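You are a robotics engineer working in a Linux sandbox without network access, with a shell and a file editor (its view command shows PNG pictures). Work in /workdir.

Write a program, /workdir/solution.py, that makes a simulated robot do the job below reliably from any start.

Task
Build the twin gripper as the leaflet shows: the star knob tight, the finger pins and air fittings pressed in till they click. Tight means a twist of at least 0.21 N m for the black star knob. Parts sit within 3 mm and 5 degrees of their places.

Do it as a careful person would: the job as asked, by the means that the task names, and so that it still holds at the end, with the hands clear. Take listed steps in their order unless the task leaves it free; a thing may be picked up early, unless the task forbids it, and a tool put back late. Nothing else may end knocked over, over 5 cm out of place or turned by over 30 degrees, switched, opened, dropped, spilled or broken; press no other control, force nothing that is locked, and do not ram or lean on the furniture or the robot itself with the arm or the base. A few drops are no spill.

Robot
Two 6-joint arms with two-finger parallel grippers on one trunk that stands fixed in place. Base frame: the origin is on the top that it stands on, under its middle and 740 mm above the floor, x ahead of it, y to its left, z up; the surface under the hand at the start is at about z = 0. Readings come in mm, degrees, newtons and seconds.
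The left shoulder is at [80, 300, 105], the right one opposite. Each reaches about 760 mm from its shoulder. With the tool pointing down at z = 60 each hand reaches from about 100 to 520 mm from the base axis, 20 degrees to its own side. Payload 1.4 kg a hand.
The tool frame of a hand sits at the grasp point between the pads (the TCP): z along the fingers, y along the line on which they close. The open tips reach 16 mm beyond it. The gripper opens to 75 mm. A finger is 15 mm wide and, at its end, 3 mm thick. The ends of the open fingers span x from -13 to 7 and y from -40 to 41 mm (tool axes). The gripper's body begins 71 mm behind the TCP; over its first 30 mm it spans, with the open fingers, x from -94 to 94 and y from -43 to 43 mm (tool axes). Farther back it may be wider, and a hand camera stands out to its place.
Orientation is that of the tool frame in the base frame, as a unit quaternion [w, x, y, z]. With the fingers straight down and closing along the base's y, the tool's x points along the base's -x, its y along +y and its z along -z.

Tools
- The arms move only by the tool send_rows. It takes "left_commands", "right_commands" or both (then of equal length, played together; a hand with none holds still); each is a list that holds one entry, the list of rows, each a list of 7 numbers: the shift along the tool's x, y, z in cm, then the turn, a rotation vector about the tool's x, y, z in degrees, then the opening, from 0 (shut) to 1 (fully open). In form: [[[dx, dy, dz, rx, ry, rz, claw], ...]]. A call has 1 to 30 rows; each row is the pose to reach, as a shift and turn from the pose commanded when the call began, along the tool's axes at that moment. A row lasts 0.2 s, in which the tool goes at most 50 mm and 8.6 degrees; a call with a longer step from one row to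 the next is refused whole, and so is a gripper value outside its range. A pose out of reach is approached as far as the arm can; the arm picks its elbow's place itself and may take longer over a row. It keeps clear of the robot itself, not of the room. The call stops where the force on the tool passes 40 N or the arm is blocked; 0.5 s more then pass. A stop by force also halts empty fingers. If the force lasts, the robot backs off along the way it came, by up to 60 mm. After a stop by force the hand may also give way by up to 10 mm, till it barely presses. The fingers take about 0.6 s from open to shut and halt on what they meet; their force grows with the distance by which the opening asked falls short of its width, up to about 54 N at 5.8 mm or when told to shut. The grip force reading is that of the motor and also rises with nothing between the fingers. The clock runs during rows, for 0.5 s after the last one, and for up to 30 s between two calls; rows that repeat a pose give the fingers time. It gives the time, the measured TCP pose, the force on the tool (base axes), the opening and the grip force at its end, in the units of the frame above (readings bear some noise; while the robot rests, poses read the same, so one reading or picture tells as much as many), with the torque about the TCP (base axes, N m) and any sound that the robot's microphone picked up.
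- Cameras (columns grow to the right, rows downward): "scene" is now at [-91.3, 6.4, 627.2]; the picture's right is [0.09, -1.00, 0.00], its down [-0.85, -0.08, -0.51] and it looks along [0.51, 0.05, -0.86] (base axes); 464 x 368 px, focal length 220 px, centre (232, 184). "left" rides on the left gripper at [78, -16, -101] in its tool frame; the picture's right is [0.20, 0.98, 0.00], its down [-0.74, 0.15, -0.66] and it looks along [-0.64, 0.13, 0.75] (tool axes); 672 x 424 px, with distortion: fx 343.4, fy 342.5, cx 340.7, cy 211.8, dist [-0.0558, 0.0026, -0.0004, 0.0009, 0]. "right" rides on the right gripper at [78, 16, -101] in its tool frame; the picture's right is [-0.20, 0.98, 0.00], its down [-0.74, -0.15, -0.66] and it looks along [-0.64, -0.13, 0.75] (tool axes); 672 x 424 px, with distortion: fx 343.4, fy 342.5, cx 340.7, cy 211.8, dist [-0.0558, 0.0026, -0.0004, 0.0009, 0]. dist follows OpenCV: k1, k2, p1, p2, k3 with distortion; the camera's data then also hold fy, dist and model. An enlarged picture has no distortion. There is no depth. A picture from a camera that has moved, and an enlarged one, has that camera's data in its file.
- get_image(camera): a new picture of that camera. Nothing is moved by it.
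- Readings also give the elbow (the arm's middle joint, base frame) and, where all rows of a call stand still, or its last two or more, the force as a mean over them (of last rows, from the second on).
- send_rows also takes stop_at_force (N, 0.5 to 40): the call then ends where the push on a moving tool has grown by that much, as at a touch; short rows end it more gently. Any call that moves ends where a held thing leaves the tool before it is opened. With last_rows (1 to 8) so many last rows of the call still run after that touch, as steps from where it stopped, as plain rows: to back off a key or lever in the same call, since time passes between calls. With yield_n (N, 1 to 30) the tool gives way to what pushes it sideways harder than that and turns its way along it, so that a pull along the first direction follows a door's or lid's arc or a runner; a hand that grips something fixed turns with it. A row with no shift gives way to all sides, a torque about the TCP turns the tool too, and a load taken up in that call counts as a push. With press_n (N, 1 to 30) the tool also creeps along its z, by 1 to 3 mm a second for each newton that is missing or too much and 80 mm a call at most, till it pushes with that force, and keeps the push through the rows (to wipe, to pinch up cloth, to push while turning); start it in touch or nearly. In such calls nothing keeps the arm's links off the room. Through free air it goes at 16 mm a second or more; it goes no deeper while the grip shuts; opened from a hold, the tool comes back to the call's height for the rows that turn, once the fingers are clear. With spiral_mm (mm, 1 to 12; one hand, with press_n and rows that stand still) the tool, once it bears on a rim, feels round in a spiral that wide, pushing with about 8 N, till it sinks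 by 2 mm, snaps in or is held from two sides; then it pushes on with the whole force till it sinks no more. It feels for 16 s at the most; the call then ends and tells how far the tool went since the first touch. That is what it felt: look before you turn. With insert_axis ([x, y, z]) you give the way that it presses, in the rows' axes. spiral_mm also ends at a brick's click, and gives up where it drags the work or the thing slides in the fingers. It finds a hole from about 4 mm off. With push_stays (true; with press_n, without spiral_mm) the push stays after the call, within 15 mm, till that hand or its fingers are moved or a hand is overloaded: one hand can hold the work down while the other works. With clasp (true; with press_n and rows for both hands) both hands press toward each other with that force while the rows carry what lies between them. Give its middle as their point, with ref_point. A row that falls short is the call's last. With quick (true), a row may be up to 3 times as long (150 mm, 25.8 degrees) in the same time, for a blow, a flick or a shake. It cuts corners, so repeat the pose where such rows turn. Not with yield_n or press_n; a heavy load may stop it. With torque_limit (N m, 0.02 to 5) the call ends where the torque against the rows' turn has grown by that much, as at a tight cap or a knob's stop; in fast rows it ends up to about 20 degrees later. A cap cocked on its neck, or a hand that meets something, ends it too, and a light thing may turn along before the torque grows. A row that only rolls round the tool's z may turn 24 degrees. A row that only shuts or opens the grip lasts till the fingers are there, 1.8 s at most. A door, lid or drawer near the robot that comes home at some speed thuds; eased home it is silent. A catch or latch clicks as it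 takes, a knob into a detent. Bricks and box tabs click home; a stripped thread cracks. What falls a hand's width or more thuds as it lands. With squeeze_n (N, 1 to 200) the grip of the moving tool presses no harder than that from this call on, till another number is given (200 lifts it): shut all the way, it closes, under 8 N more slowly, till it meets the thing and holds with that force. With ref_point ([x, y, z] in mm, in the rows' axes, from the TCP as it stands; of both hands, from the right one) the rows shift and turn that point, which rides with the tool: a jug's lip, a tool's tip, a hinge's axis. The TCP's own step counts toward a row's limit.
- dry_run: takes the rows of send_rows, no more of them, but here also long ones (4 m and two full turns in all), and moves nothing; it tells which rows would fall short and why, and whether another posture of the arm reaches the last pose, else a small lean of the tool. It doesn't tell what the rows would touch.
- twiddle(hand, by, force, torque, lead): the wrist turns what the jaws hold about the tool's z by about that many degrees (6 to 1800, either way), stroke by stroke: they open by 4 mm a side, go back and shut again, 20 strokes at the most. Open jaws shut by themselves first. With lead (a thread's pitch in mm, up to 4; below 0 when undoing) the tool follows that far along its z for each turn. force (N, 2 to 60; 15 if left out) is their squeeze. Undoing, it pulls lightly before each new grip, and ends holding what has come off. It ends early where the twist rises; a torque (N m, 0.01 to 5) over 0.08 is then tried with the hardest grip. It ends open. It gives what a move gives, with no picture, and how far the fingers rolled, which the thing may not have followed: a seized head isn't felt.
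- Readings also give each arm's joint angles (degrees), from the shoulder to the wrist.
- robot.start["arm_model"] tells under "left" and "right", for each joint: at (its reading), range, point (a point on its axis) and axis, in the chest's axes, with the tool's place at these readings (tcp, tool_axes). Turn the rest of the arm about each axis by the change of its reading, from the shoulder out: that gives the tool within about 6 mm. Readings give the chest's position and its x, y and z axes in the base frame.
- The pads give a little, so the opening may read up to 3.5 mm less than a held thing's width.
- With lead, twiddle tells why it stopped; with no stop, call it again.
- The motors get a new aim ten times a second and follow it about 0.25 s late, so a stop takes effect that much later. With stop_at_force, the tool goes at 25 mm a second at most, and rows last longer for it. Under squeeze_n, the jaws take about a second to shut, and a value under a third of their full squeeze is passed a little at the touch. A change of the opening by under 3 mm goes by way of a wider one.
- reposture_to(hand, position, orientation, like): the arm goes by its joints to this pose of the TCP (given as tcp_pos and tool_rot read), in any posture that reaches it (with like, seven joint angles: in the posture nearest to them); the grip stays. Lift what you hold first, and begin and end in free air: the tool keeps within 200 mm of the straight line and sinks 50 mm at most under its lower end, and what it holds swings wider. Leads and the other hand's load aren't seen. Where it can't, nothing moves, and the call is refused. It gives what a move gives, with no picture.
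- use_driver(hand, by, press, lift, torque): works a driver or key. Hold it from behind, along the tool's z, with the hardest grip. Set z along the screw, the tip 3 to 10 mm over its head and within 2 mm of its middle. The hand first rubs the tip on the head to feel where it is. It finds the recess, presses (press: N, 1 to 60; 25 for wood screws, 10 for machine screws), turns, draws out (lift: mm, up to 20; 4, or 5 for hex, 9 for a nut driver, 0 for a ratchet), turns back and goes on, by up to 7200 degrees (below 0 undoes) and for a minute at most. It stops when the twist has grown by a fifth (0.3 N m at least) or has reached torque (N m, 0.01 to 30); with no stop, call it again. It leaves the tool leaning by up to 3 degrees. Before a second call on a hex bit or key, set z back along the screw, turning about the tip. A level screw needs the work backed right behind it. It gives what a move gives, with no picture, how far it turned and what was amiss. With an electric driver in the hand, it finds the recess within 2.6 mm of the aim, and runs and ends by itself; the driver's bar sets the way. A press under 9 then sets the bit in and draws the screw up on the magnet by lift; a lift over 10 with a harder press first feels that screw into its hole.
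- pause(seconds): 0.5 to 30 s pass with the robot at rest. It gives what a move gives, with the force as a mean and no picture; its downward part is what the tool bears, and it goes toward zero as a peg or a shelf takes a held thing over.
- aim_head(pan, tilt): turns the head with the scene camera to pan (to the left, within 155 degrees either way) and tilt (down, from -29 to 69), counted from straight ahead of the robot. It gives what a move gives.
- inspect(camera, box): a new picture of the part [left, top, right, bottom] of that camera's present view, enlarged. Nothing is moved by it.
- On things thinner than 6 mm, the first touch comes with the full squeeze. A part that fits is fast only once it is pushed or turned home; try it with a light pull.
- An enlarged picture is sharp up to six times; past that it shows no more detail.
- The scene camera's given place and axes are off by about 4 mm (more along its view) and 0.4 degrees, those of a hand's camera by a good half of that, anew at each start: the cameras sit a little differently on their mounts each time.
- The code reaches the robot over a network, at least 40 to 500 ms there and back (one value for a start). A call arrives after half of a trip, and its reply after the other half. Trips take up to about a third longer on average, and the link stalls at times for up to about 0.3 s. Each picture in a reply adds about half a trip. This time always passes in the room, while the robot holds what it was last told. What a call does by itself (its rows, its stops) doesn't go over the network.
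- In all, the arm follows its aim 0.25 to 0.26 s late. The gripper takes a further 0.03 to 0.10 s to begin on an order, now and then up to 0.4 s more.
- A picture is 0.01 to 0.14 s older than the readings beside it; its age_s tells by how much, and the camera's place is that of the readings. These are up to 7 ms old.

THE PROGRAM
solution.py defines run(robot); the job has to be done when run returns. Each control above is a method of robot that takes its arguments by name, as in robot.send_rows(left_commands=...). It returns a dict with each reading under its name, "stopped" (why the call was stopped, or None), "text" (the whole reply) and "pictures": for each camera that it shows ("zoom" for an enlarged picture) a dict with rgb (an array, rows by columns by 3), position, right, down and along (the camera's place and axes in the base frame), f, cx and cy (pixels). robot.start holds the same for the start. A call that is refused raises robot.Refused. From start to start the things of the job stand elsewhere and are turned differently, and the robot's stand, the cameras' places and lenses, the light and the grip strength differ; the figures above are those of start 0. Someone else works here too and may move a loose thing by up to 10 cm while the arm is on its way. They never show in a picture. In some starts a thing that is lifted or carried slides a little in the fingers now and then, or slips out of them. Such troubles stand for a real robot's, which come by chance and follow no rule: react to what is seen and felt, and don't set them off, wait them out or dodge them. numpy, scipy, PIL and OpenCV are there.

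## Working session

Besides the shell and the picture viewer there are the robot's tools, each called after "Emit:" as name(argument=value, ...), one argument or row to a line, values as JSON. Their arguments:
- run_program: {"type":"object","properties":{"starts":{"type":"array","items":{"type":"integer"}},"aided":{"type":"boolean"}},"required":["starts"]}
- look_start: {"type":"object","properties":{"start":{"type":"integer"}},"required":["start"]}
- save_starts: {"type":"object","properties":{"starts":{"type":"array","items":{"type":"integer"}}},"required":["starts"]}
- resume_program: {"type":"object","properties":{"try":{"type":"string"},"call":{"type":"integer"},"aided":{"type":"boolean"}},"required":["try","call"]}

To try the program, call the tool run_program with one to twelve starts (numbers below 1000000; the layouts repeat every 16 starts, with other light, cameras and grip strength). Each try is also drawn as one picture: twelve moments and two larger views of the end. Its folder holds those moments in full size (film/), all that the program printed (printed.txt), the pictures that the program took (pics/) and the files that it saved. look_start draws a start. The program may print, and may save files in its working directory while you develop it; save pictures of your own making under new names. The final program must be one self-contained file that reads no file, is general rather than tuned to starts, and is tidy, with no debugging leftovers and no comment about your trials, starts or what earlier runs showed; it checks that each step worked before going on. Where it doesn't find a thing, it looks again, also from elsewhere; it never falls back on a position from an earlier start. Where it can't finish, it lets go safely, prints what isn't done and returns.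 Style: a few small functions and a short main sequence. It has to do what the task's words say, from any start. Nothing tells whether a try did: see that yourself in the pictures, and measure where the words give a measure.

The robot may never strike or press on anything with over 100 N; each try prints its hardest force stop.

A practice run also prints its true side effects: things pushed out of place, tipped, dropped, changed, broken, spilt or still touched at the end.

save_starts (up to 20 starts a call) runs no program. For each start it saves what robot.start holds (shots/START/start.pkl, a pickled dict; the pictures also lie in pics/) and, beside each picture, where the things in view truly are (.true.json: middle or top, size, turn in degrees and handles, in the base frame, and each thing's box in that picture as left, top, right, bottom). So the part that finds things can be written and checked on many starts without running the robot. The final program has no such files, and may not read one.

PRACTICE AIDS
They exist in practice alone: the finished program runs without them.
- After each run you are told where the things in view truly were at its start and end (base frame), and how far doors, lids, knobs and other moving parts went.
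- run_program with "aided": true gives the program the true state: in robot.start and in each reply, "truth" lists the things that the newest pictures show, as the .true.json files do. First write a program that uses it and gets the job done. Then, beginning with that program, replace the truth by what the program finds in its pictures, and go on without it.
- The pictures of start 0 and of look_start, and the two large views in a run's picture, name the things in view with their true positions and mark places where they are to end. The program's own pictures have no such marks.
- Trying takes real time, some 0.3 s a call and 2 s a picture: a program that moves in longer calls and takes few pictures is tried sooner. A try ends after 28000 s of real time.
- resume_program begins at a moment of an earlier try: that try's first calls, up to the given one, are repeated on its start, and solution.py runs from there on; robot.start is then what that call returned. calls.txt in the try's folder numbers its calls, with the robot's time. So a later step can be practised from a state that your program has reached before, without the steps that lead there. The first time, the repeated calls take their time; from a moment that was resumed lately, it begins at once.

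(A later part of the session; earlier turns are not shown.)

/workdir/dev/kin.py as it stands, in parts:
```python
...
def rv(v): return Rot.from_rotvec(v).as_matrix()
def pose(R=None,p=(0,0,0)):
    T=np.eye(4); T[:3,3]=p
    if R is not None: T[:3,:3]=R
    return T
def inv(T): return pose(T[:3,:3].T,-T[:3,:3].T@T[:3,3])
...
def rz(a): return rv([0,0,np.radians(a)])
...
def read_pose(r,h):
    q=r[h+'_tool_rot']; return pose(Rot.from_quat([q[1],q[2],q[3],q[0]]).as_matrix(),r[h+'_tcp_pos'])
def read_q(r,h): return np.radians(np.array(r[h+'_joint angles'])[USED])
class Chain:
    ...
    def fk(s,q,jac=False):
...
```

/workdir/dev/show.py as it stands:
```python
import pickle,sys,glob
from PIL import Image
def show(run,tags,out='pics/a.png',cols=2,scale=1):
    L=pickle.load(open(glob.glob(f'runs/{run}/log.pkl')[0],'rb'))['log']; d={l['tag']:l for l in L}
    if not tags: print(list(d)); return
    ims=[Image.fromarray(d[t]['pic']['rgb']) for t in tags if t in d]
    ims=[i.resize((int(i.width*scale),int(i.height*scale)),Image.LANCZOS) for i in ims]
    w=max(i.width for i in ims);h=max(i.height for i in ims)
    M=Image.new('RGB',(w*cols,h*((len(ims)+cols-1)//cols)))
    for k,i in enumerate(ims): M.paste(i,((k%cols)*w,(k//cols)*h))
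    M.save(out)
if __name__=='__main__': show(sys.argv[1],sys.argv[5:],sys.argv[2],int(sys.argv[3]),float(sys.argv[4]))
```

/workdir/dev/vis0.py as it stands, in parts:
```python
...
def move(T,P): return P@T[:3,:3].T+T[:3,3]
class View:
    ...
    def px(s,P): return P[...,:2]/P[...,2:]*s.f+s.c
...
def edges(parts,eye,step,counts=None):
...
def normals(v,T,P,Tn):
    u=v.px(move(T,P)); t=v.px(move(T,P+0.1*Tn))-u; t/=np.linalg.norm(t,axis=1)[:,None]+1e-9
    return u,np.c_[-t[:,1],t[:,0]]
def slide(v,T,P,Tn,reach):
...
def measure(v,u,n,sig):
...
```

```bash
cd /workdir; python3 dev/show.py 006_start0 x 1 1; python3 dev/show.py 006_start0 pics/a.png 2 1 unitA0 unitA2 unitA4 unitB0 unitB2 unitB4;  python3 dev/show.py 006_start0 pics/b.png 2 1.4 hand0 hand1 hand2 hand3
```

```text
['fingleft1', 'fingleft0.6', 'fingleft0.2', 'fingleft0', 'fingright1', 'fingright0.6', 'fingright0.2', 'fingright0', 'unitA0', 'unitA1', 'unitA2', 'unitA3', 'unitA4', 'unitA5', 'unitB0', 'unitB1', 'unitB2', 'unitB3', 'unitB4', 'unitB5', 'fit0', 'fit1', 'fit2', 'fit3', 'fit4', 'fit5', 'knob2', 'knob3', 'knob4', 'knob5', 'hand0', 'hand1', 'hand2', 'hand3', 'pin0', 'pin1', 'pin2', 'pin3', 'pin4', 'pin5', 'bar0', 'bar1', 'bar2', 'bar3', 'bar4', 'bar5', 'hold0', 'hold1', 'hold2', 'hold3', 'hold4', 'hold5']
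```

View /workdir/pics/a.png

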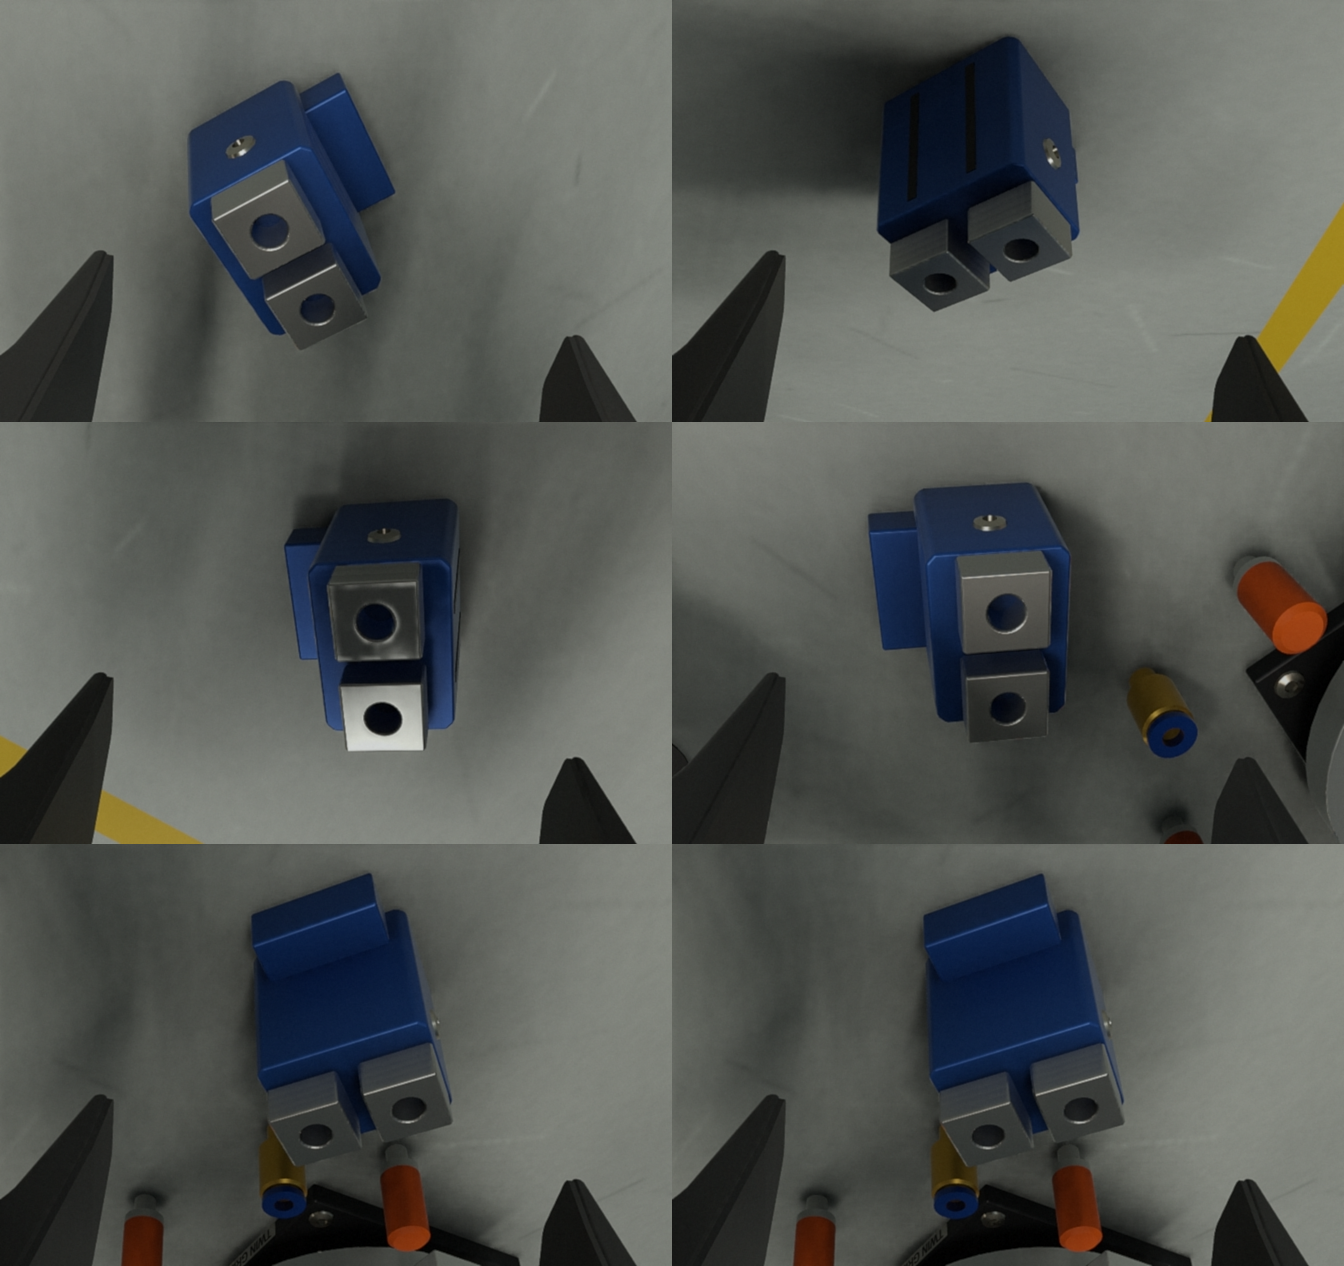

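View /workdir/pics/b.png

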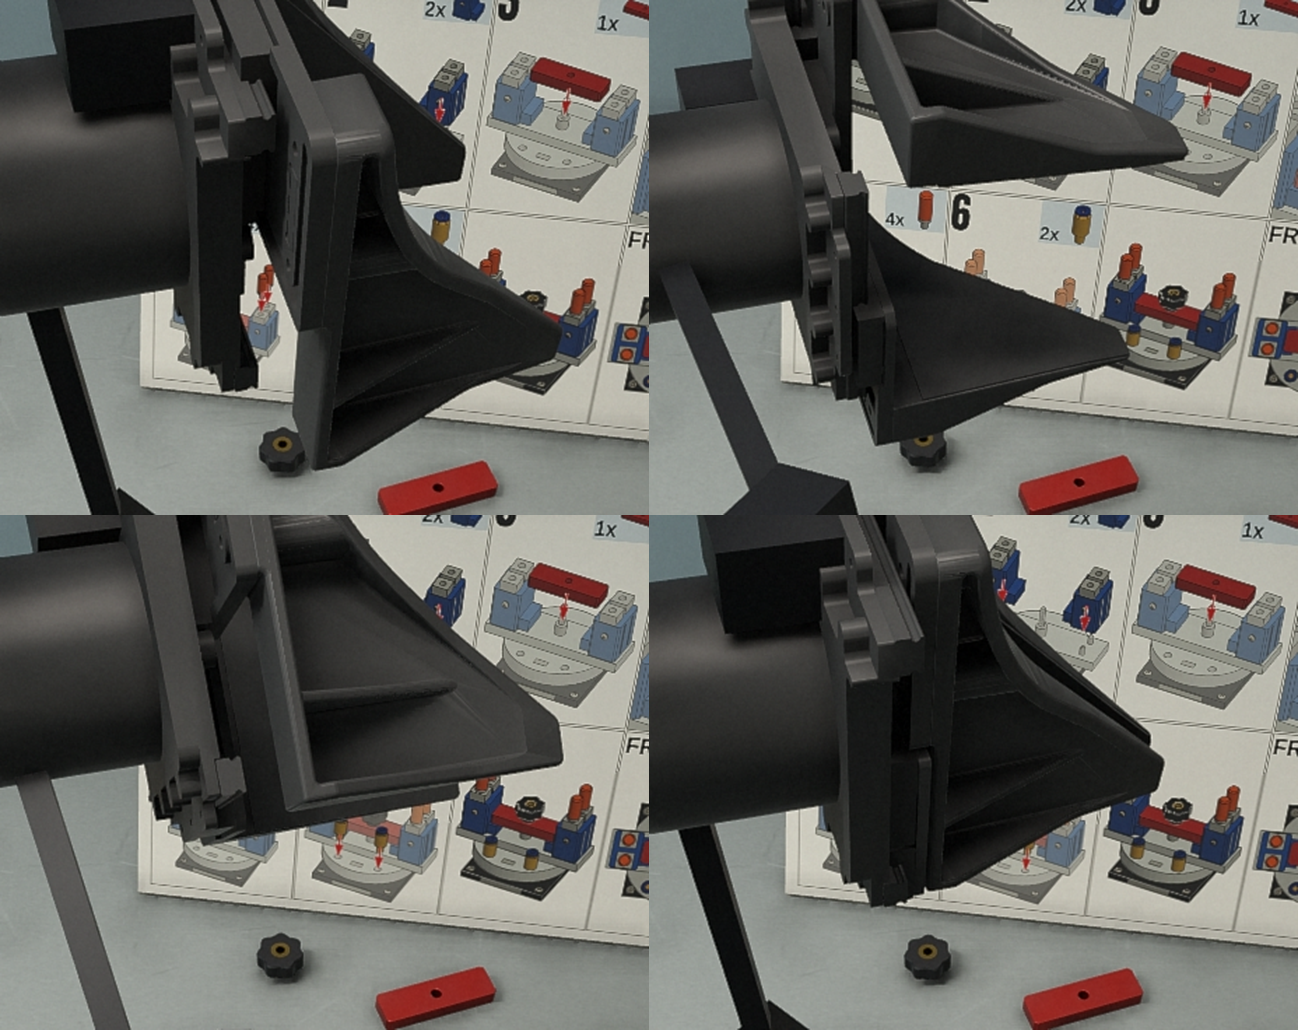

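```bash
cd /workdir
python3 dev/show.py 006_start0 pics/a.png 2 1 fit2 knob2 pin5 bar2 fingleft0.2 fingright1
```

```text
(no output)
```

View /workdir/pics/a.png

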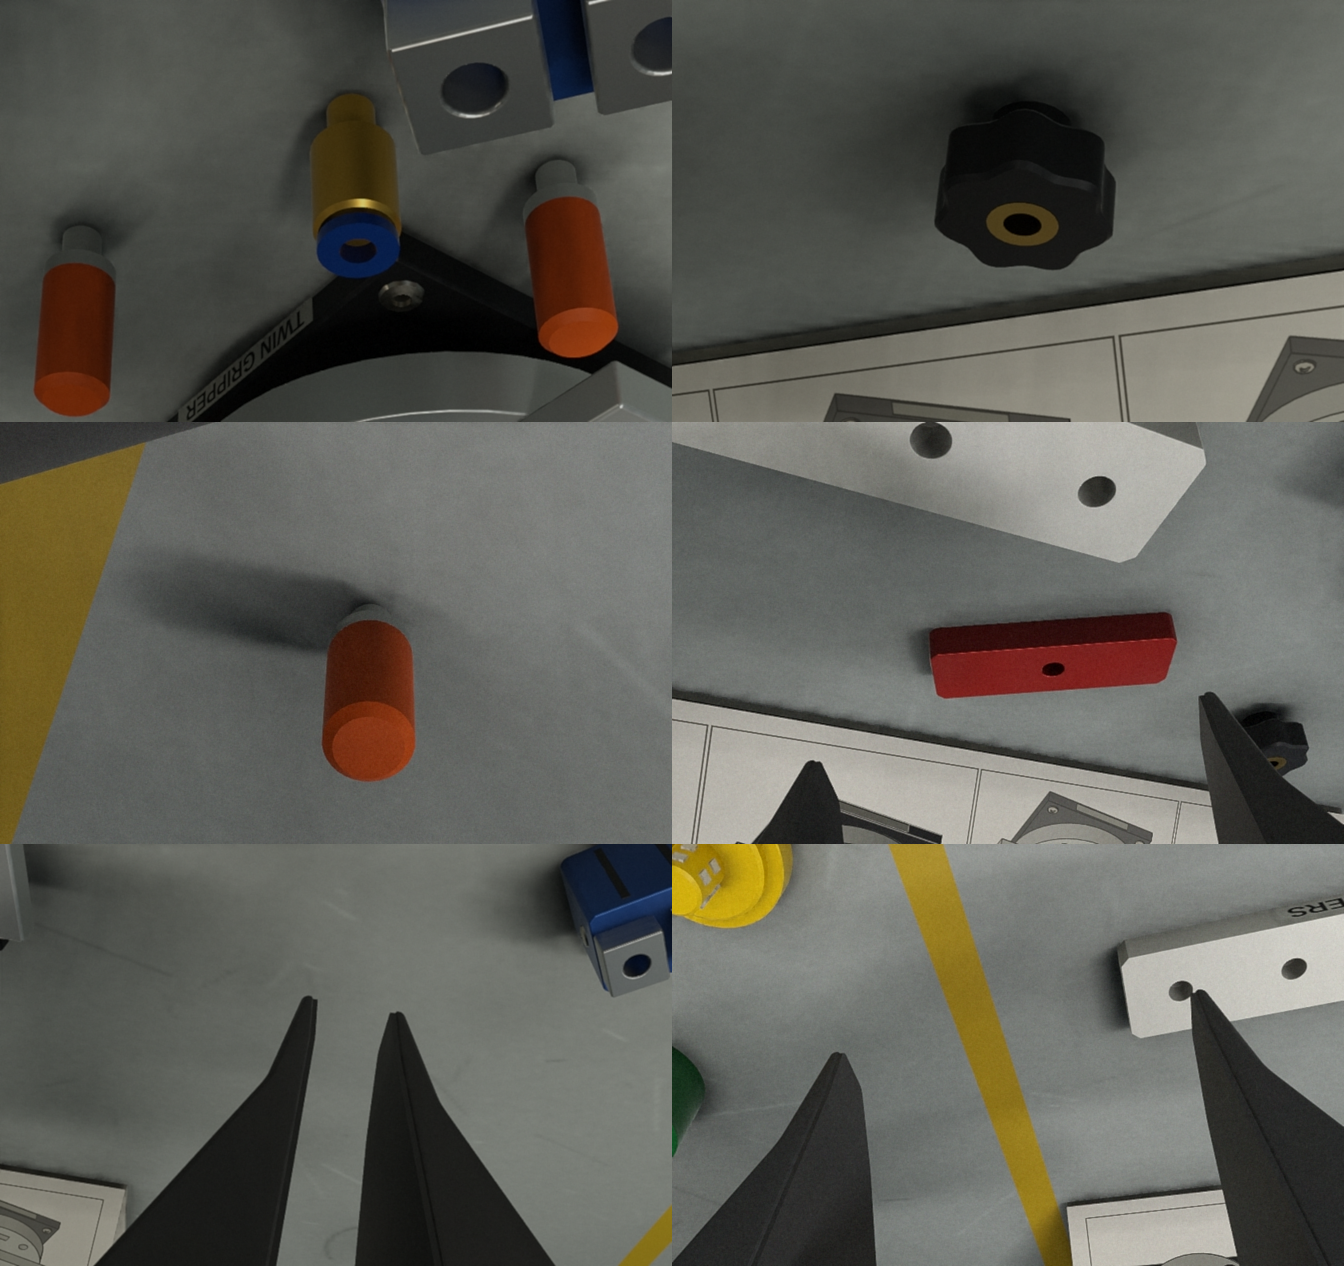

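```bash
cd /workdir; python3 - <<'E'
import sys; sys.path.insert(0,'dev')
from vis0 import *
import pickle
np.set_printoptions(linewidth=200,suppress=True,precision=1)
s=pickle.load(open('shots/0/start.pkl','rb')); p=s['pictures']['left']
v=View(p); X=inv(read_pose(s,'left'))@v.T@pose(None,[-.66,-.18,1.23]); print(X.round(3))
K=np.array([[p['f'],0,p['cx']],[0,p['fy'],p['cy']],[0,0,1]])
def bp(u,w,y):
    d=X[:3,:3]@np.r_[cv2.undistortPoints(np.array([[[u,w]]],float),K,p['dist'])[0,0],1]; return X[:3,3]+d*(y-X[1,3])/d[1]
for n,u,w,y in [('tip',437,177,37.5),('tipfar',433,180,37.5),('knee',427,193,37.5),('far',420,240,37.5),('far',413,352,37.5),('near',470,255,37.5),('near',505,330,37.5),('tipL',245,142,-37.5),('tipfarL',249,146,-37.5),('farL',232,250,-37.5),('farL',204,380,-37.5),('nearL',172,295,-37.5)]: print(n,bp(u,w,y))
L=pickle.load(open('runs/006_start0/log.pkl','rb'))['log']; d={l['tag']:l for l in L}
for t,pts in (('hand0',[(553,361,1),(560,323,1),(436,258,1),(391,200,1),(383,152,1),(325,467,1),(340,466,1),(459,180,-1),(463,143,-1)]),('hand1',[(1129-650,355,-1),(1125-650,331,-1),(1020-650,291,-1),(870-650,215,-1),(905-650,402,-1)])):
    l=d[t]; v=View(l['pic']); Y=inv(read_pose(l['read'],'left'))@v.T; print(t,Y[:3,3])
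    for u,w,sg in pts:
        dd=Y[:3,:3]@np.r_[(np.array([u,w])/1.4-v.c)/v.f,1]; y=37.5*sg*np.sign(Y[1,3]); print((u,w),Y[:3,3]+dd*(y-Y[1,3])/dd[1])
print([ (l['tag'],l['read'][l['hand']+'_grip_width']) for l in L[:8]])
from PIL import Image
M=Image.new('RGB',(1344,848))
for k,t in enumerate(['fingleft1','fingleft0.6','fingright0.6','fingright0']):
    im=np.clip((d[t]['pic']['rgb']/255.)**.55*255,0,255).astype(np.uint8); M.paste(Image.fromarray(im),((k%2)*672,(k//2)*424))
M.save('pics/a.png')
E
```

```text
[[   0.2   -0.7   -0.6   77.9]
 [   1.     0.2    0.1  -17. ]
 [  -0.    -0.7    0.8 -100. ]
 [   0.     0.     0.     1. ]]
tip [ 7.1 37.5 14.2]
tipfar [ 4.  37.5 16.4]
knee [-3.  37.5 16.4]
far [-18.4  37.5   2.9]
far [-44.4  37.5 -34.6]
near [  9.2  37.5 -30. ]
near [ 11.8  37.5 -56.9]
tipL [ 13.5 -37.5   4.9]
tipfarL [  7.3 -37.5  12.7]
farL [-21.2 -37.5 -14.3]
farL [-39.4 -37.5 -54.4]
nearL [ 18.7 -37.5 -62. ]
hand0 [-231.5 -257.4 -141.4]
(553, 361) [ 15.6 -37.5  21.9]
(560, 323) [  0.2 -37.5  19.4]
(436, 258) [-29.2 -37.5 -24.3]
(391, 200) [-48.8 -37.5 -39.8]
(383, 152) [-62.5 -37.5 -44.1]
(325, 467) [ 48.9 -37.5 -44.8]
(340, 466) [ 49.5 -37.5 -39.9]
(459, 180) [ 8.5 37.5 17.2]
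(463, 143) [-5.3 37.5 15.4]
hand1 [ 253.7 -236.3 -146. ]
(479, 355) [12.5 37.5 13.6]
(475, 331) [ 2.  37.5 16.1]
(370, 291) [-21.9  37.5 -12.6]
(220, 215) [-66.5  37.5 -52.8]
(255, 402) [ 18.2  37.5 -62.8]
[('fingleft1', 75.1), ('fingleft0.6', 44.9), ('fingleft0.2', 15.1), ('fingleft0', 0.0), ('fingright1', 75.1), ('fingright0.6', 44.9), ('fingright0.2', 15.1), ('fingright0', 0.0)]
```

View /workdir/pics/a.png

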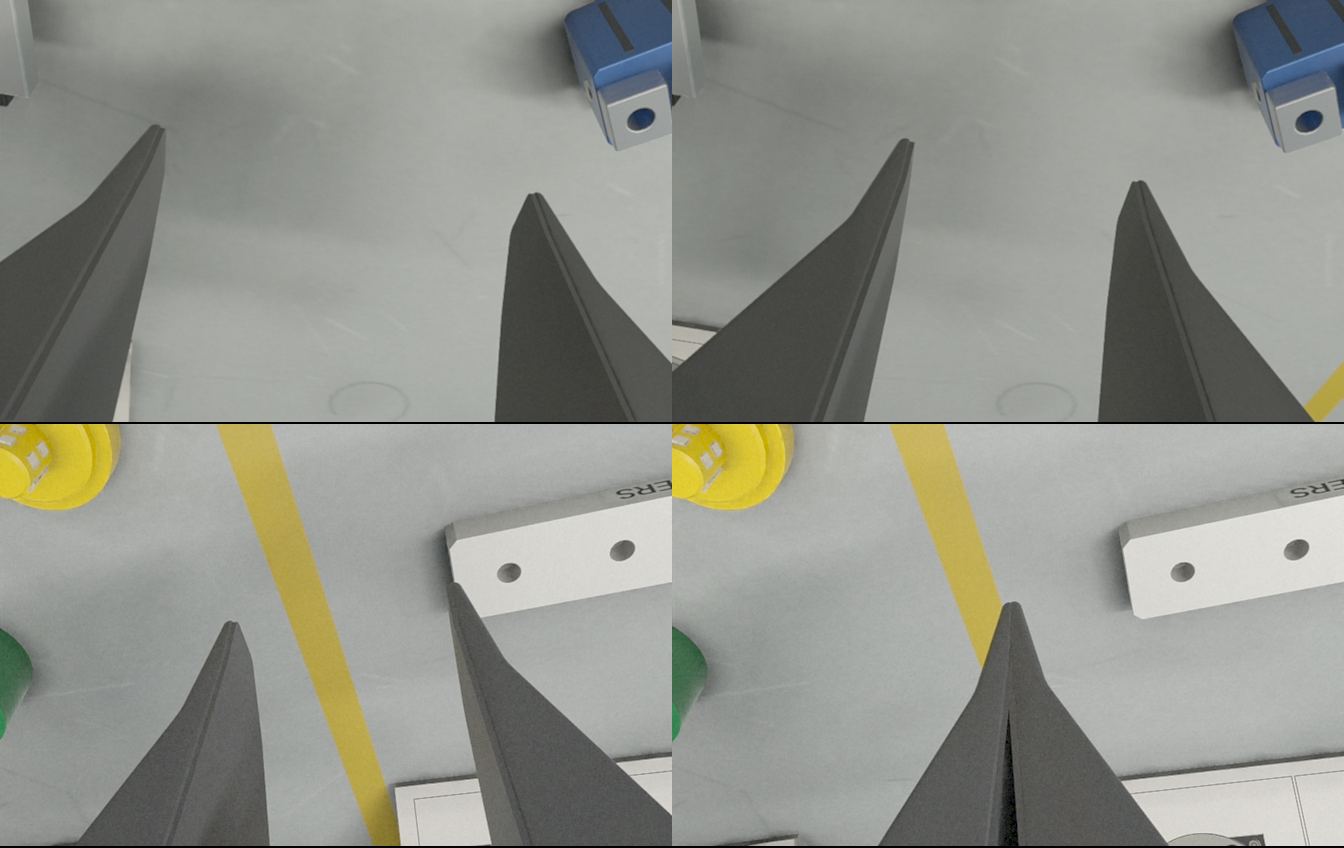

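```bash
cd /workdir
cat > dev/vis1.py <<'E'
import cv2
import numpy as np
from scipy.spatial import ConvexHull
from kin import *
from vis0 import View,move,normals,slide,measure
class Solid:
    def __init__(s,points,colour=None):
        s.points=np.array(points,float); s.colour=colour
        hull=ConvexHull(s.points); eq=hull.equations
        s.planes=eq[np.unique(eq.round(4),axis=0,return_index=True)[1]]
        s.edges=np.array([[*s.points[np.delete(hull.simplices[i],k)],eq[i,:3],eq[j,:3]] for i,near in enumerate(hull.neighbors) for k,j in enumerate(near) if i<j and eq[i,:3]@eq[j,:3]<0.9999])
def circle(r,n=32):
    a=np.arange(n)*2*np.pi/n; return r*(1+1.64/n**2*2)*np.c_[np.cos(a),np.sin(a)]
def level(xy,z): return np.c_[xy,np.full(len(xy),z)]
def rod(profile,colour=None,at=(0,0),n=32): return Solid(np.vstack([level(circle(r,n)+at,z) for r,z in profile]),colour)
def box(x,y,z,colour=None,cut=0):
    pts=[(a-np.sign(a-np.mean(x))*u,b-np.sign(b-np.mean(y))*v,c) for a in x for b in y for c in z for u,v in({(0,cut),(cut,0)})]
    return Solid(pts,colour)
def mark(points,normal=(0,0,1)): return np.array([[points[i-1],points[i],normal,normal] for i in range(len(points))],float)
def ring(r,z,at=(0,0)): return mark(level(circle(r)+at,z))
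class Shape:
    def __init__(s,solids,marks=()):
        s.solids=solids; s.edges=np.vstack([b.edges for b in solids]+list(marks))
        c=(s.edges[:,2]*s.edges[:,3]).sum(1); s.sharp=(c<0.85)|(c>0.99999)
    def hides(s,eye,P):
        D=eye-P; out=np.zeros(len(P),bool)
        for b in s.solids:
            h=P@b.planes[:,:3].T+b.planes[:,3]+0.05; k=D@b.planes[:,:3].T; t=-h/np.where(np.abs(k)<1e-9,1e-9,k)
            out|=np.where(k<0,t,0).max(1).clip(0)<np.where(k>=0,t,1).min(1)
        return out
    def outline(s,eye,step):
        p,q,a,b=s.edges.transpose(1,0,2); fa,fb=((a*(eye-p)).sum(1)>0),((b*(eye-p)).sum(1)>0)
        k=np.flatnonzero((fa!=fb)|(fa&s.sharp)); d=q[k]-p[k]; ray=(p[k]-eye)/np.linalg.norm(p[k]-eye,axis=1)[:,None]
        end=np.cumsum(np.linalg.norm(np.cross(d,ray),axis=1)); at=np.arange(step/2,end[-1],step); i=np.searchsorted(end,at)
        u=(end[i]-at)/np.diff(end,prepend=0)[i]; P=p[k[i]]+u[:,None]*d[i]; ok=~s.hides(eye,P)
        return P[ok],(d/np.linalg.norm(d,axis=1)[:,None])[i[ok]],(k[i[ok]],u[ok])
def samples(v,shape,T,spacing,others=()):
    eye=inv(T)[:3,3]; P,Tn,idx=shape.outline(eye,spacing*np.linalg.norm(eye)/v.f)
    ok=np.ones(len(P),bool)
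    for sh,U in others: ok&=~sh.hides(inv(U)[:3,3],move(inv(U)@T,P))
    return P[ok],Tn[ok],(idx[0][ok],idx[1][ok])
def coarse(v,shape,T,reach,rolls=(-6,-3,0,3,6),scales=(0.95,1,1.05),others=()):
    P,Tn,_=samples(v,shape,T,5,others); mid=P.mean(0)
    for it in range(2):
        c=move(T,mid); d=c/np.linalg.norm(c); best=(-9,)
        for a in rolls:
            for s in scales:
                U=pose(None,c*(s-1))@pose(rv(d*np.radians(a)))@T
                sc,sh=slide(v,U,P,Tn,reach)
                if sc>best[0]: best=(sc,sh,U)
        sc,sh,U=best
        e=np.r_[(v.px(c)+sh-v.c)/v.f,1]; e/=np.linalg.norm(e)
        T=pose(rv(np.cross(d,e)))@U
        reach=12; rolls=np.array(rolls)/2; scales=1+(np.array(scales)-1)/2
    return sc,T
def refine(v,shape,T,sigs=(4,3,2,1.5,1.2,1,1),spacing=4,T0=None,prior=(1e-3,)*6):
    for sig in sigs:
        p,t,idx=samples(v,shape,T,spacing)
        u,n=normals(v,T,p,t); d,w=measure(v,u,n,sig); goal=u+n*d[:,None]
        for it in range(3):
            Q=move(T,p); r=((goal-v.px(Q))*n).sum(1)
            g=(np.c_[n,-(n*Q[:,:2]).sum(1)/Q[:,2]]*v.f/Q[:,2:])@T[:3,:3]
            J=np.c_[np.cross(p,g),g]; ww=w/(1+(r/(.6*sig))**2)**2
            e=np.zeros(6) if T0 is None else np.r_[Rot.from_matrix((inv(T)@T0)[:3,:3]).as_rotvec(),(inv(T)@T0)[:3,3]]
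            x=np.linalg.solve(J.T@(J*ww[:,None])+np.diag(prior),J.T@(ww*r)+np.array(prior)*e)
            T=T@pose(rv(x[:3]),x[3:])
    return T,dict(idx=idx,goal=goal,n=n,w=w,r=r,q=ww.sum()/max(1,(w>0).sum()),u=u,e=e)
def draw(v,shape,T,scale=2,im=None,col=(0,255,0)):
    if im is None: im=cv2.resize((255*(v.rgb/255)**.7).astype(np.uint8),None,fx=scale,fy=scale,interpolation=cv2.INTER_CUBIC)
    P=samples(v,shape,T,4)[0]
    for x,y in (v.px(move(T,P))+.5)*scale-.5: cv2.circle(im,(int(x*16),int(y*16)),8,col,-1,cv2.LINE_AA,4)
    return im
def at(shape,ref,idx):
    key=lambda s:s.edges[:,:2].reshape(-1,6)
    A=key(ref)[idx[0]]; B=key(shape); B2=np.c_[B[:,3:],B[:,:3]]; BB=np.vstack([B,B2])
    from scipy.spatial import cKDTree
    d,j=cKDTree(BB).query(A); E=np.where((d<.1)[:,None],BB[j],A)
    return E[:,:3]+idx[1][:,None]*(E[:,3:]-E[:,:3])
def geo(build,G,views,fixed=(),it=4,sigs=(2,1.5,1,1),soft=1.0):
    K=[k for k in G if k not in fixed]
    for _ in range(it):
        H=np.eye(len(K))*.05; b=np.zeros(len(K)); cache={}
        for e in views:
            arg=e.get('arg',())
            if arg not in cache: cache[arg]=[build(G,*arg)]+[build({**G,k:G[k]+.01},*arg) for k in K]
            S,*Sk=cache[arg]
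            v=e['v']; pr=np.array(e.get('prior',(1e-3,)*6)); e['T'],m=refine(v,S,e['T'],sigs,4,e.get('T0'),pr); T=e['T']; e['q']=m['q']
            P=at(S,S,m['idx']); Q=move(T,P); n=m['n']; u=v.px(Q)
            r=((m['goal']-u)*n).sum(1); w=m['w']/(1+(r/soft)**2)**2
            Jg=np.array([((v.px(move(T,at(s,S,m['idx'])))-u)*n).sum(1)/.01 for s in Sk]).T
            g=(np.c_[n,-(n*Q[:,:2]).sum(1)/Q[:,2]]*v.f/Q[:,2:])@T[:3,:3]; Jp=np.vstack([np.c_[np.cross(P,g),g],np.eye(6)])
            Y=np.vstack([np.c_[Jg,r],np.c_[np.zeros((6,len(K))),m['e']]]); w=np.r_[w,pr]
            A=np.linalg.solve(Jp.T@(Jp*w[:,None]),(Jp*w[:,None]).T@Y); X=Y-Jp@A
            H+=X[:,:-1].T@(X[:,:-1]*w[:,None]); b+=X[:,:-1].T@(w*X[:,-1])
        for k,d in zip(K,np.linalg.solve(H,b)): G[k]+=np.clip(d,-1,1)
    print({k:round(float(x),2) for k,x in G.items()},np.round([e['q'] for e in views],2)[:14])
E
cat > dev/fitparts.py <<'E'
import sys; sys.path.insert(0,'dev')
from vis1 import *
import pickle
from PIL import Image
L=pickle.load(open('runs/006_start0/log.pkl','rb')); start=L['start']; D={l['tag']:l for l in L['log']}
CAL={'left':([0.98,.04,-.22,-2.7,1.06,-.53],[-.66,-.18,1.23]),'right':([-.6,.1,.34,-.94,1.44,2.14],[1.33,-2.46,-5.45])}
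def cam(l,v):
    h=l['hand'];C=Chain(start,h);q=read_q(l['read'],h)
    return pose(rz(1.3),[281,70.2,0])@pose(None,[-290.1,-67.4,0])@C.fk(q+np.radians(CAL[h][0]))@inv(C.fk(q))@v.T@pose(None,CAL[h][1])
ns=lambda g:type('g',(),g)
def unit(g):
    g=ns(g)
    S=[box((-g.x0,g.x1),(-g.by,g.by),(g.z0,g.bz),cut=g.cut),box((g.x1,g.tx),(-g.ty,g.ty),(g.z0,g.tz))]+[box((-g.j0,g.j1),(s*g.ja,s*g.jb),(g.bz,g.top)) for s in(-1,1)]
    M=[ring(g.hr,g.top,(0,s*g.hy)) for s in(-1,1)]+[mark([(-g.x0,s*y,z) for y,z in((g.sa,g.s0),(g.sb,g.s0),(g.sb,g.s1),(g.sa,g.s1))],(-1,0,0)) for s in(-1,1)]
    M+=[mark([(g.cx+x,s*(g.by+.3),g.cz+z) for x,z in circle(g.cr,16)],(0,s,0)) for s in(-1,1)]
    return Shape(S,M)
def pin(g):
    g=ns(g); return Shape([rod([(g.sr,g.s0),(g.sr,g.c0)]),rod([(g.cr,g.c0),(g.cr,g.b0)]),rod([(g.r,g.b0),(g.r,g.b1),(g.tr,g.top)])])
def fit(g):
    g=ns(g); return Shape([rod([(g.sr,g.s0),(g.sr,g.b0)]),rod([(g.r,g.b0),(g.r,g.b1)]),rod([(g.tr,g.t0),(g.tr,g.top)])],[ring(g.hr,g.top)])
def bar(g):
    g=ns(g); return Shape([box((-g.x,g.x),(-g.y,g.y),(g.z0,g.top),cut=g.cut)],[ring(g.hr,g.top)])
def knob(g):
    g=ns(g); return Shape([rod([(g.hub,0),(g.hub,g.z0)]),rod([(g.r,g.z0),(g.r,g.top+.1)])]+[rod([(g.lr,g.z0),(g.lr,g.top)],at=p,n=16) for p in circle(g.lc,7)/(1+3.28/49)],[ring(g.br,g.bz),ring(g.hr,g.bz)])
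yaw=lambda a,x,y,ox=0:pose(rz(a),[x,y,0])@pose(None,[ox,0,0])
J={'unit':(unit,dict(x0=13,x1=15,by=20,z0=.3,bz=40,cut=2,tx=28,ty=15,tz=11,j0=9,j1=9,ja=2,jb=19,top=50,hr=4.1,hy=10.5,sa=7,sb=9.5,s0=4,s1=36,cx=1,cz=24,cr=3.3),('top',),[('unitA',yaw(36,265,334,-7)),('unitB',yaw(143,186,198,-7))]),
 'pin':(pin,dict(sr=3.8,s0=.5,c0=9,cr=6.4,b0=12,r=6.5,b1=35.5,tr=5.2,top=37),('top',),[('pin',yaw(0,155,-224)),('fit',yaw(0,244,148)),('fit',yaw(0,185,84))]),
 'fit':(fit,dict(sr=3.9,s0=.5,b0=9,r=6.5,b1=25,t0=27,tr=6,top=30,hr=3),('top',),[('fit',yaw(0,206,138))]),
 'bar':(bar,dict(x=39,y=12,z0=.3,top=11,cut=2,hr=3.5),('x','top'),[('bar',yaw(-66,389,-52))]),
 'knob':(knob,dict(hub=8,z0=8,r=12.8,top=19.5,lr=4.5,lc=10.5,br=6,hr=3,bz=20),('bz',),[('knob',yaw(-87,409,53))])}
ims=[]
for name in sys.argv[1:]:
    build,G,fixed,objs=J[name]; views=[]
    for tag,W in objs:
        for k in range(6):
            l=D.get(f'{tag}{k}')
            if not l: continue
            v=View(l['pic']); C=cam(l,v); T0=inv(C)@W; u=v.px(move(T0,np.array([0,0,20.])))
            if not(40<u[0]<630 and 40<u[1]<380): continue
            sc,T=max([coarse(v,build(G),T0@pose(rz(a)),v.f*.05,(0,),(1,)) for a in ((0,) if name!='knob' else range(0,50,6))],key=lambda x:x[0])
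            if name=='knob': T0=T
            pr=(3e3,3e3,3e2,.05,.05,.5); T,m=refine(v,build(G),T,T0=T0,prior=pr)
            views.append(dict(v=v,T=T,T0=T0,prior=pr,C=C))
    geo(build,G,views,fixed,8,(5,4,3),3); geo(build,G,views,fixed,10)
    print(np.array([np.r_[(e['C']@e['T'])[:3,3],np.degrees((e['C']@e['T'])[:2,2])] for e in views]).round(1).tolist())
    for e in (views[2],views[-3]):
        im=draw(e['v'],build(G),e['T']); u=(e['v'].px(move(e['T'],np.array([0,0,20.])))*2).astype(int); x,y=np.clip(u-[300,300],0,[1344-600,844-600]); ims.append(im[y:y+600,x:x+600])
while len(ims)%3: ims.append(ims[0]*0)
Image.fromarray(np.vstack([np.hstack(ims[i:i+3]) for i in range(0,len(ims),3)])).save('pics/a.png')
E
time python3 dev/fitparts.py unit pin fit
```

```text
{'x0': 14.82, 'x1': 14.6, 'by': 19.56, 'z0': 2.13, 'bz': 40.44, 'cut': 1.79, 'tx': 25.51, 'ty': 14.67, 'tz': 13.0, 'j0': 8.81, 'j1': 8.59, 'ja': 2.69, 'jb': 19.15, 'top': 50.0, 'hr': 3.89, 'hy': 10.96, 'sa': 6.64, 'sb': 9.27, 's0': 4.6, 's1': 40.42, 'cx': -0.07, 'cz': 25.54, 'cr': 3.68} [0.47 0.42 0.37 0.38 0.42 0.43 0.44 0.43 0.4  0.41 0.4  0.42]
{'x0': 14.74, 'x1': 14.66, 'by': 19.67, 'z0': 1.77, 'bz': 40.38, 'cut': 1.93, 'tx': 25.6, 'ty': 14.75, 'tz': 12.69, 'j0': 8.7, 'j1': 8.59, 'ja': 2.72, 'jb': 19.08, 'top': 50.0, 'hr': 3.89, 'hy': 10.93, 'sa': 6.64, 'sb': 9.29, 's0': 4.32, 's1': 40.41, 'cx': -0.02, 'cz': 26.33, 'cr': 4.34} [0.37 0.31 0.25 0.25 0.27 0.32 0.29 0.3  0.29 0.3  0.3  0.31]
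[[256.4, 334.3, -0.5, 0.7, -0.7], [255.6, 333.6, -0.5, 0.8, -0.5], [255.5, 332.3, -0.7, 1.3, -0.1], [256.2, 331.2, -0.8, 0.9, 0.1], [256.7, 331.7, -0.8, 0.4, -0.2], [255.6, 331.2, -0.8, 1.0, -0.1], [190.4, 195.8, 0.2, -0.0, -0.8], [189.5, 195.5, 0.5, 0.3, -0.4], [188.6, 196.4, 0.2, 1.5, -1.4], [188.7, 196.5, 0.2, 1.4, -1.5], [188.6, 196.5, 0.2, 1.5, -1.5], [187.8, 195.1, 1.1, 0.4, -0.3]]
{'sr': 3.46, 's0': -0.14, 'c0': 8.72, 'cr': 6.34, 'b0': 12.14, 'r': 6.44, 'b1': 35.39, 'tr': 4.98, 'top': 37.0} [0.51 0.49 0.51 0.51 0.48 0.47 0.45 0.49 0.45 0.44]
{'sr': 3.57, 's0': -0.0, 'c0': 8.95, 'cr': 6.44, 'b0': 12.14, 'r': 6.45, 'b1': 35.43, 'tr': 4.96, 'top': 37.0} [0.49 0.47 0.47 0.48 0.45 0.46 0.41 0.41 0.43 0.43]
[[156.1, -225.7, -0.7, 0.6, 0.5], [155.3, -225.5, -0.7, 0.8, 0.6], [155.3, -225.5, -0.6, 0.8, 0.6], [155.3, -225.5, -0.6, 0.8, 0.6], [157.0, -225.8, 0.1, 0.5, 0.5], [155.1, -226.0, -0.1, 0.5, 0.2], [244.4, 148.1, 0.7, 0.0, -0.1], [244.0, 148.8, 0.8, -0.1, -0.1], [243.2, 147.3, 0.5, 0.1, -0.1], [185.8, 84.2, -0.2, 0.1, -0.3]]
{'sr': 4.03, 's0': -0.09, 'b0': 8.94, 'r': 6.98, 'b1': 25.6, 't0': 27.1, 'tr': 6.43, 'top': 30.0, 'hr': 2.89} [0.46 0.49 0.43 0.43 0.41 0.48]
{'sr': 4.03, 's0': 0.16, 'b0': 9.13, 'r': 6.99, 'b1': 25.63, 't0': 27.13, 'tr': 6.45, 'top': 30.0, 'hr': 2.89} [0.39 0.43 0.31 0.36 0.34 0.4 ]
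[[205.9, 137.0, 0.3, 0.2, 0.3], [206.2, 137.4, 0.4, -0.2, 0.4], [206.8, 137.3, -0.1, -0.3, 0.3], [205.9, 137.5, -0.1, -0.2, -0.2], [205.6, 137.4, -0.5, 0.2, -0.5], [205.1, 137.1, 0.4, -0.2, 0.2]]
real	0m15.265s
user	0m15.032s
sys	0m0.240s
```

View /workdir/pics/a.png

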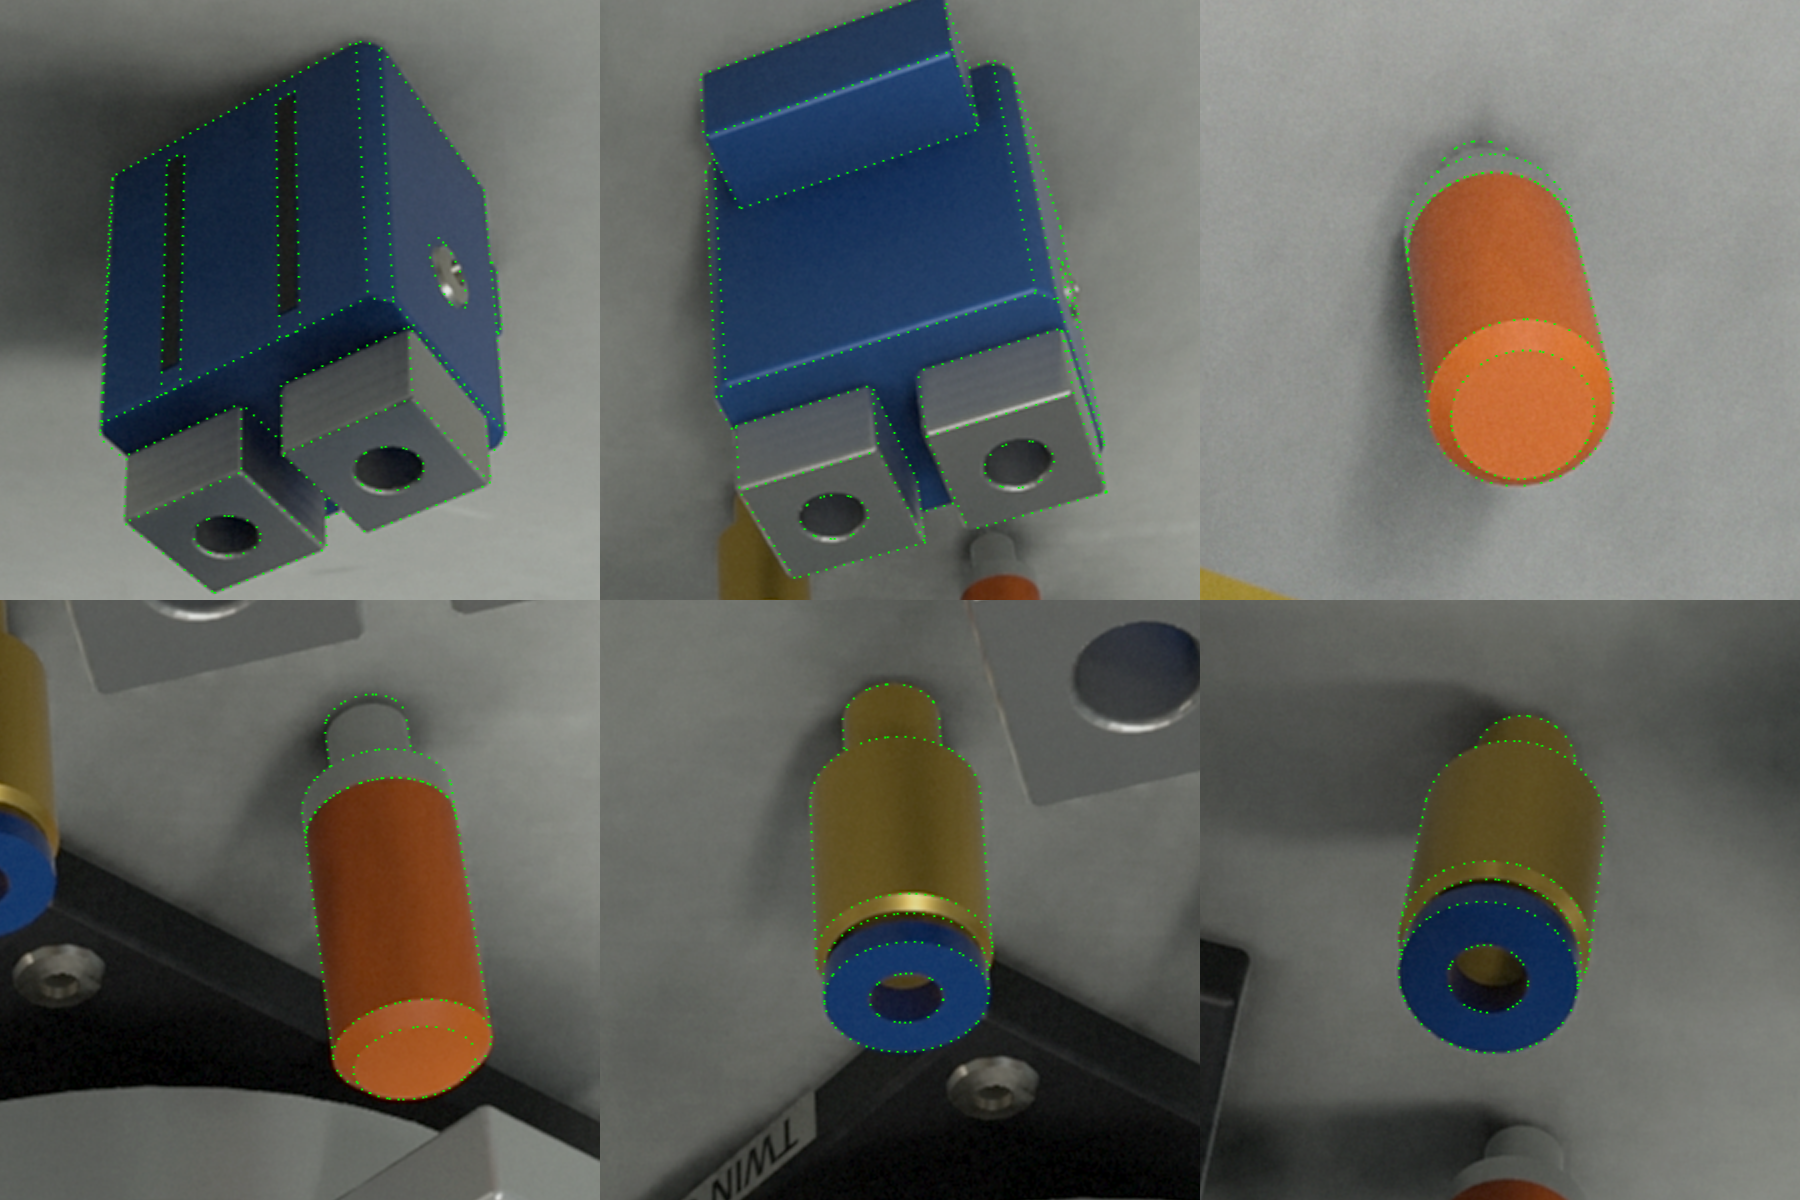

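Emit:
save_starts(
  starts=[16,17,18,19,20,21,22,23,24,25,26,27,28,29,30,31],
)

```text
shots/16: start.pkl, pics/000_scene.true.json, pics/000_right.true.json, pics/000_left.true.json
shots/17: start.pkl, pics/000_scene.true.json, pics/000_right.true.json, pics/000_left.true.json
shots/18: start.pkl, pics/000_scene.true.json, pics/000_right.true.json, pics/000_left.true.json
shots/19: start.pkl, pics/000_scene.true.json, pics/000_right.true.json, pics/000_left.true.json
shots/20: start.pkl, pics/000_scene.true.json, pics/000_right.true.json, pics/000_left.true.json
shots/21: start.pkl, pics/000_scene.true.json, pics/000_right.true.json, pics/000_left.true.json
shots/22: start.pkl, pics/000_scene.true.json, pics/000_right.true.json, pics/000_left.true.json
shots/23: start.pkl, pics/000_scene.true.json, pics/000_right.true.json, pics/000_left.true.json
shots/24: start.pkl, pics/000_scene.true.json, pics/000_right.true.json, pics/000_left.true.json
shots/25: start.pkl, pics/000_scene.true.json, pics/000_right.true.json, pics/000_left.true.json
shots/26: start.pkl, pics/000_scene.true.json, pics/000_right.true.json, pics/000_left.true.json
shots/27: start.pkl, pics/000_scene.true.json, pics/000_right.true.json, pics/000_left.true.json
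shots/28: start.pkl, pics/000_scene.true.json, pics/000_right.true.json, pics/000_left.true.json
shots/29: start.pkl, pics/000_scene.true.json, pics/000_right.true.json, pics/000_left.true.json
shots/30: start.pkl, pics/000_scene.true.json, pics/000_right.true.json, pics/000_left.true.json
shots/31: start.pkl, pics/000_scene.true.json, pics/000_right.true.json, pics/000_left.true.json
```

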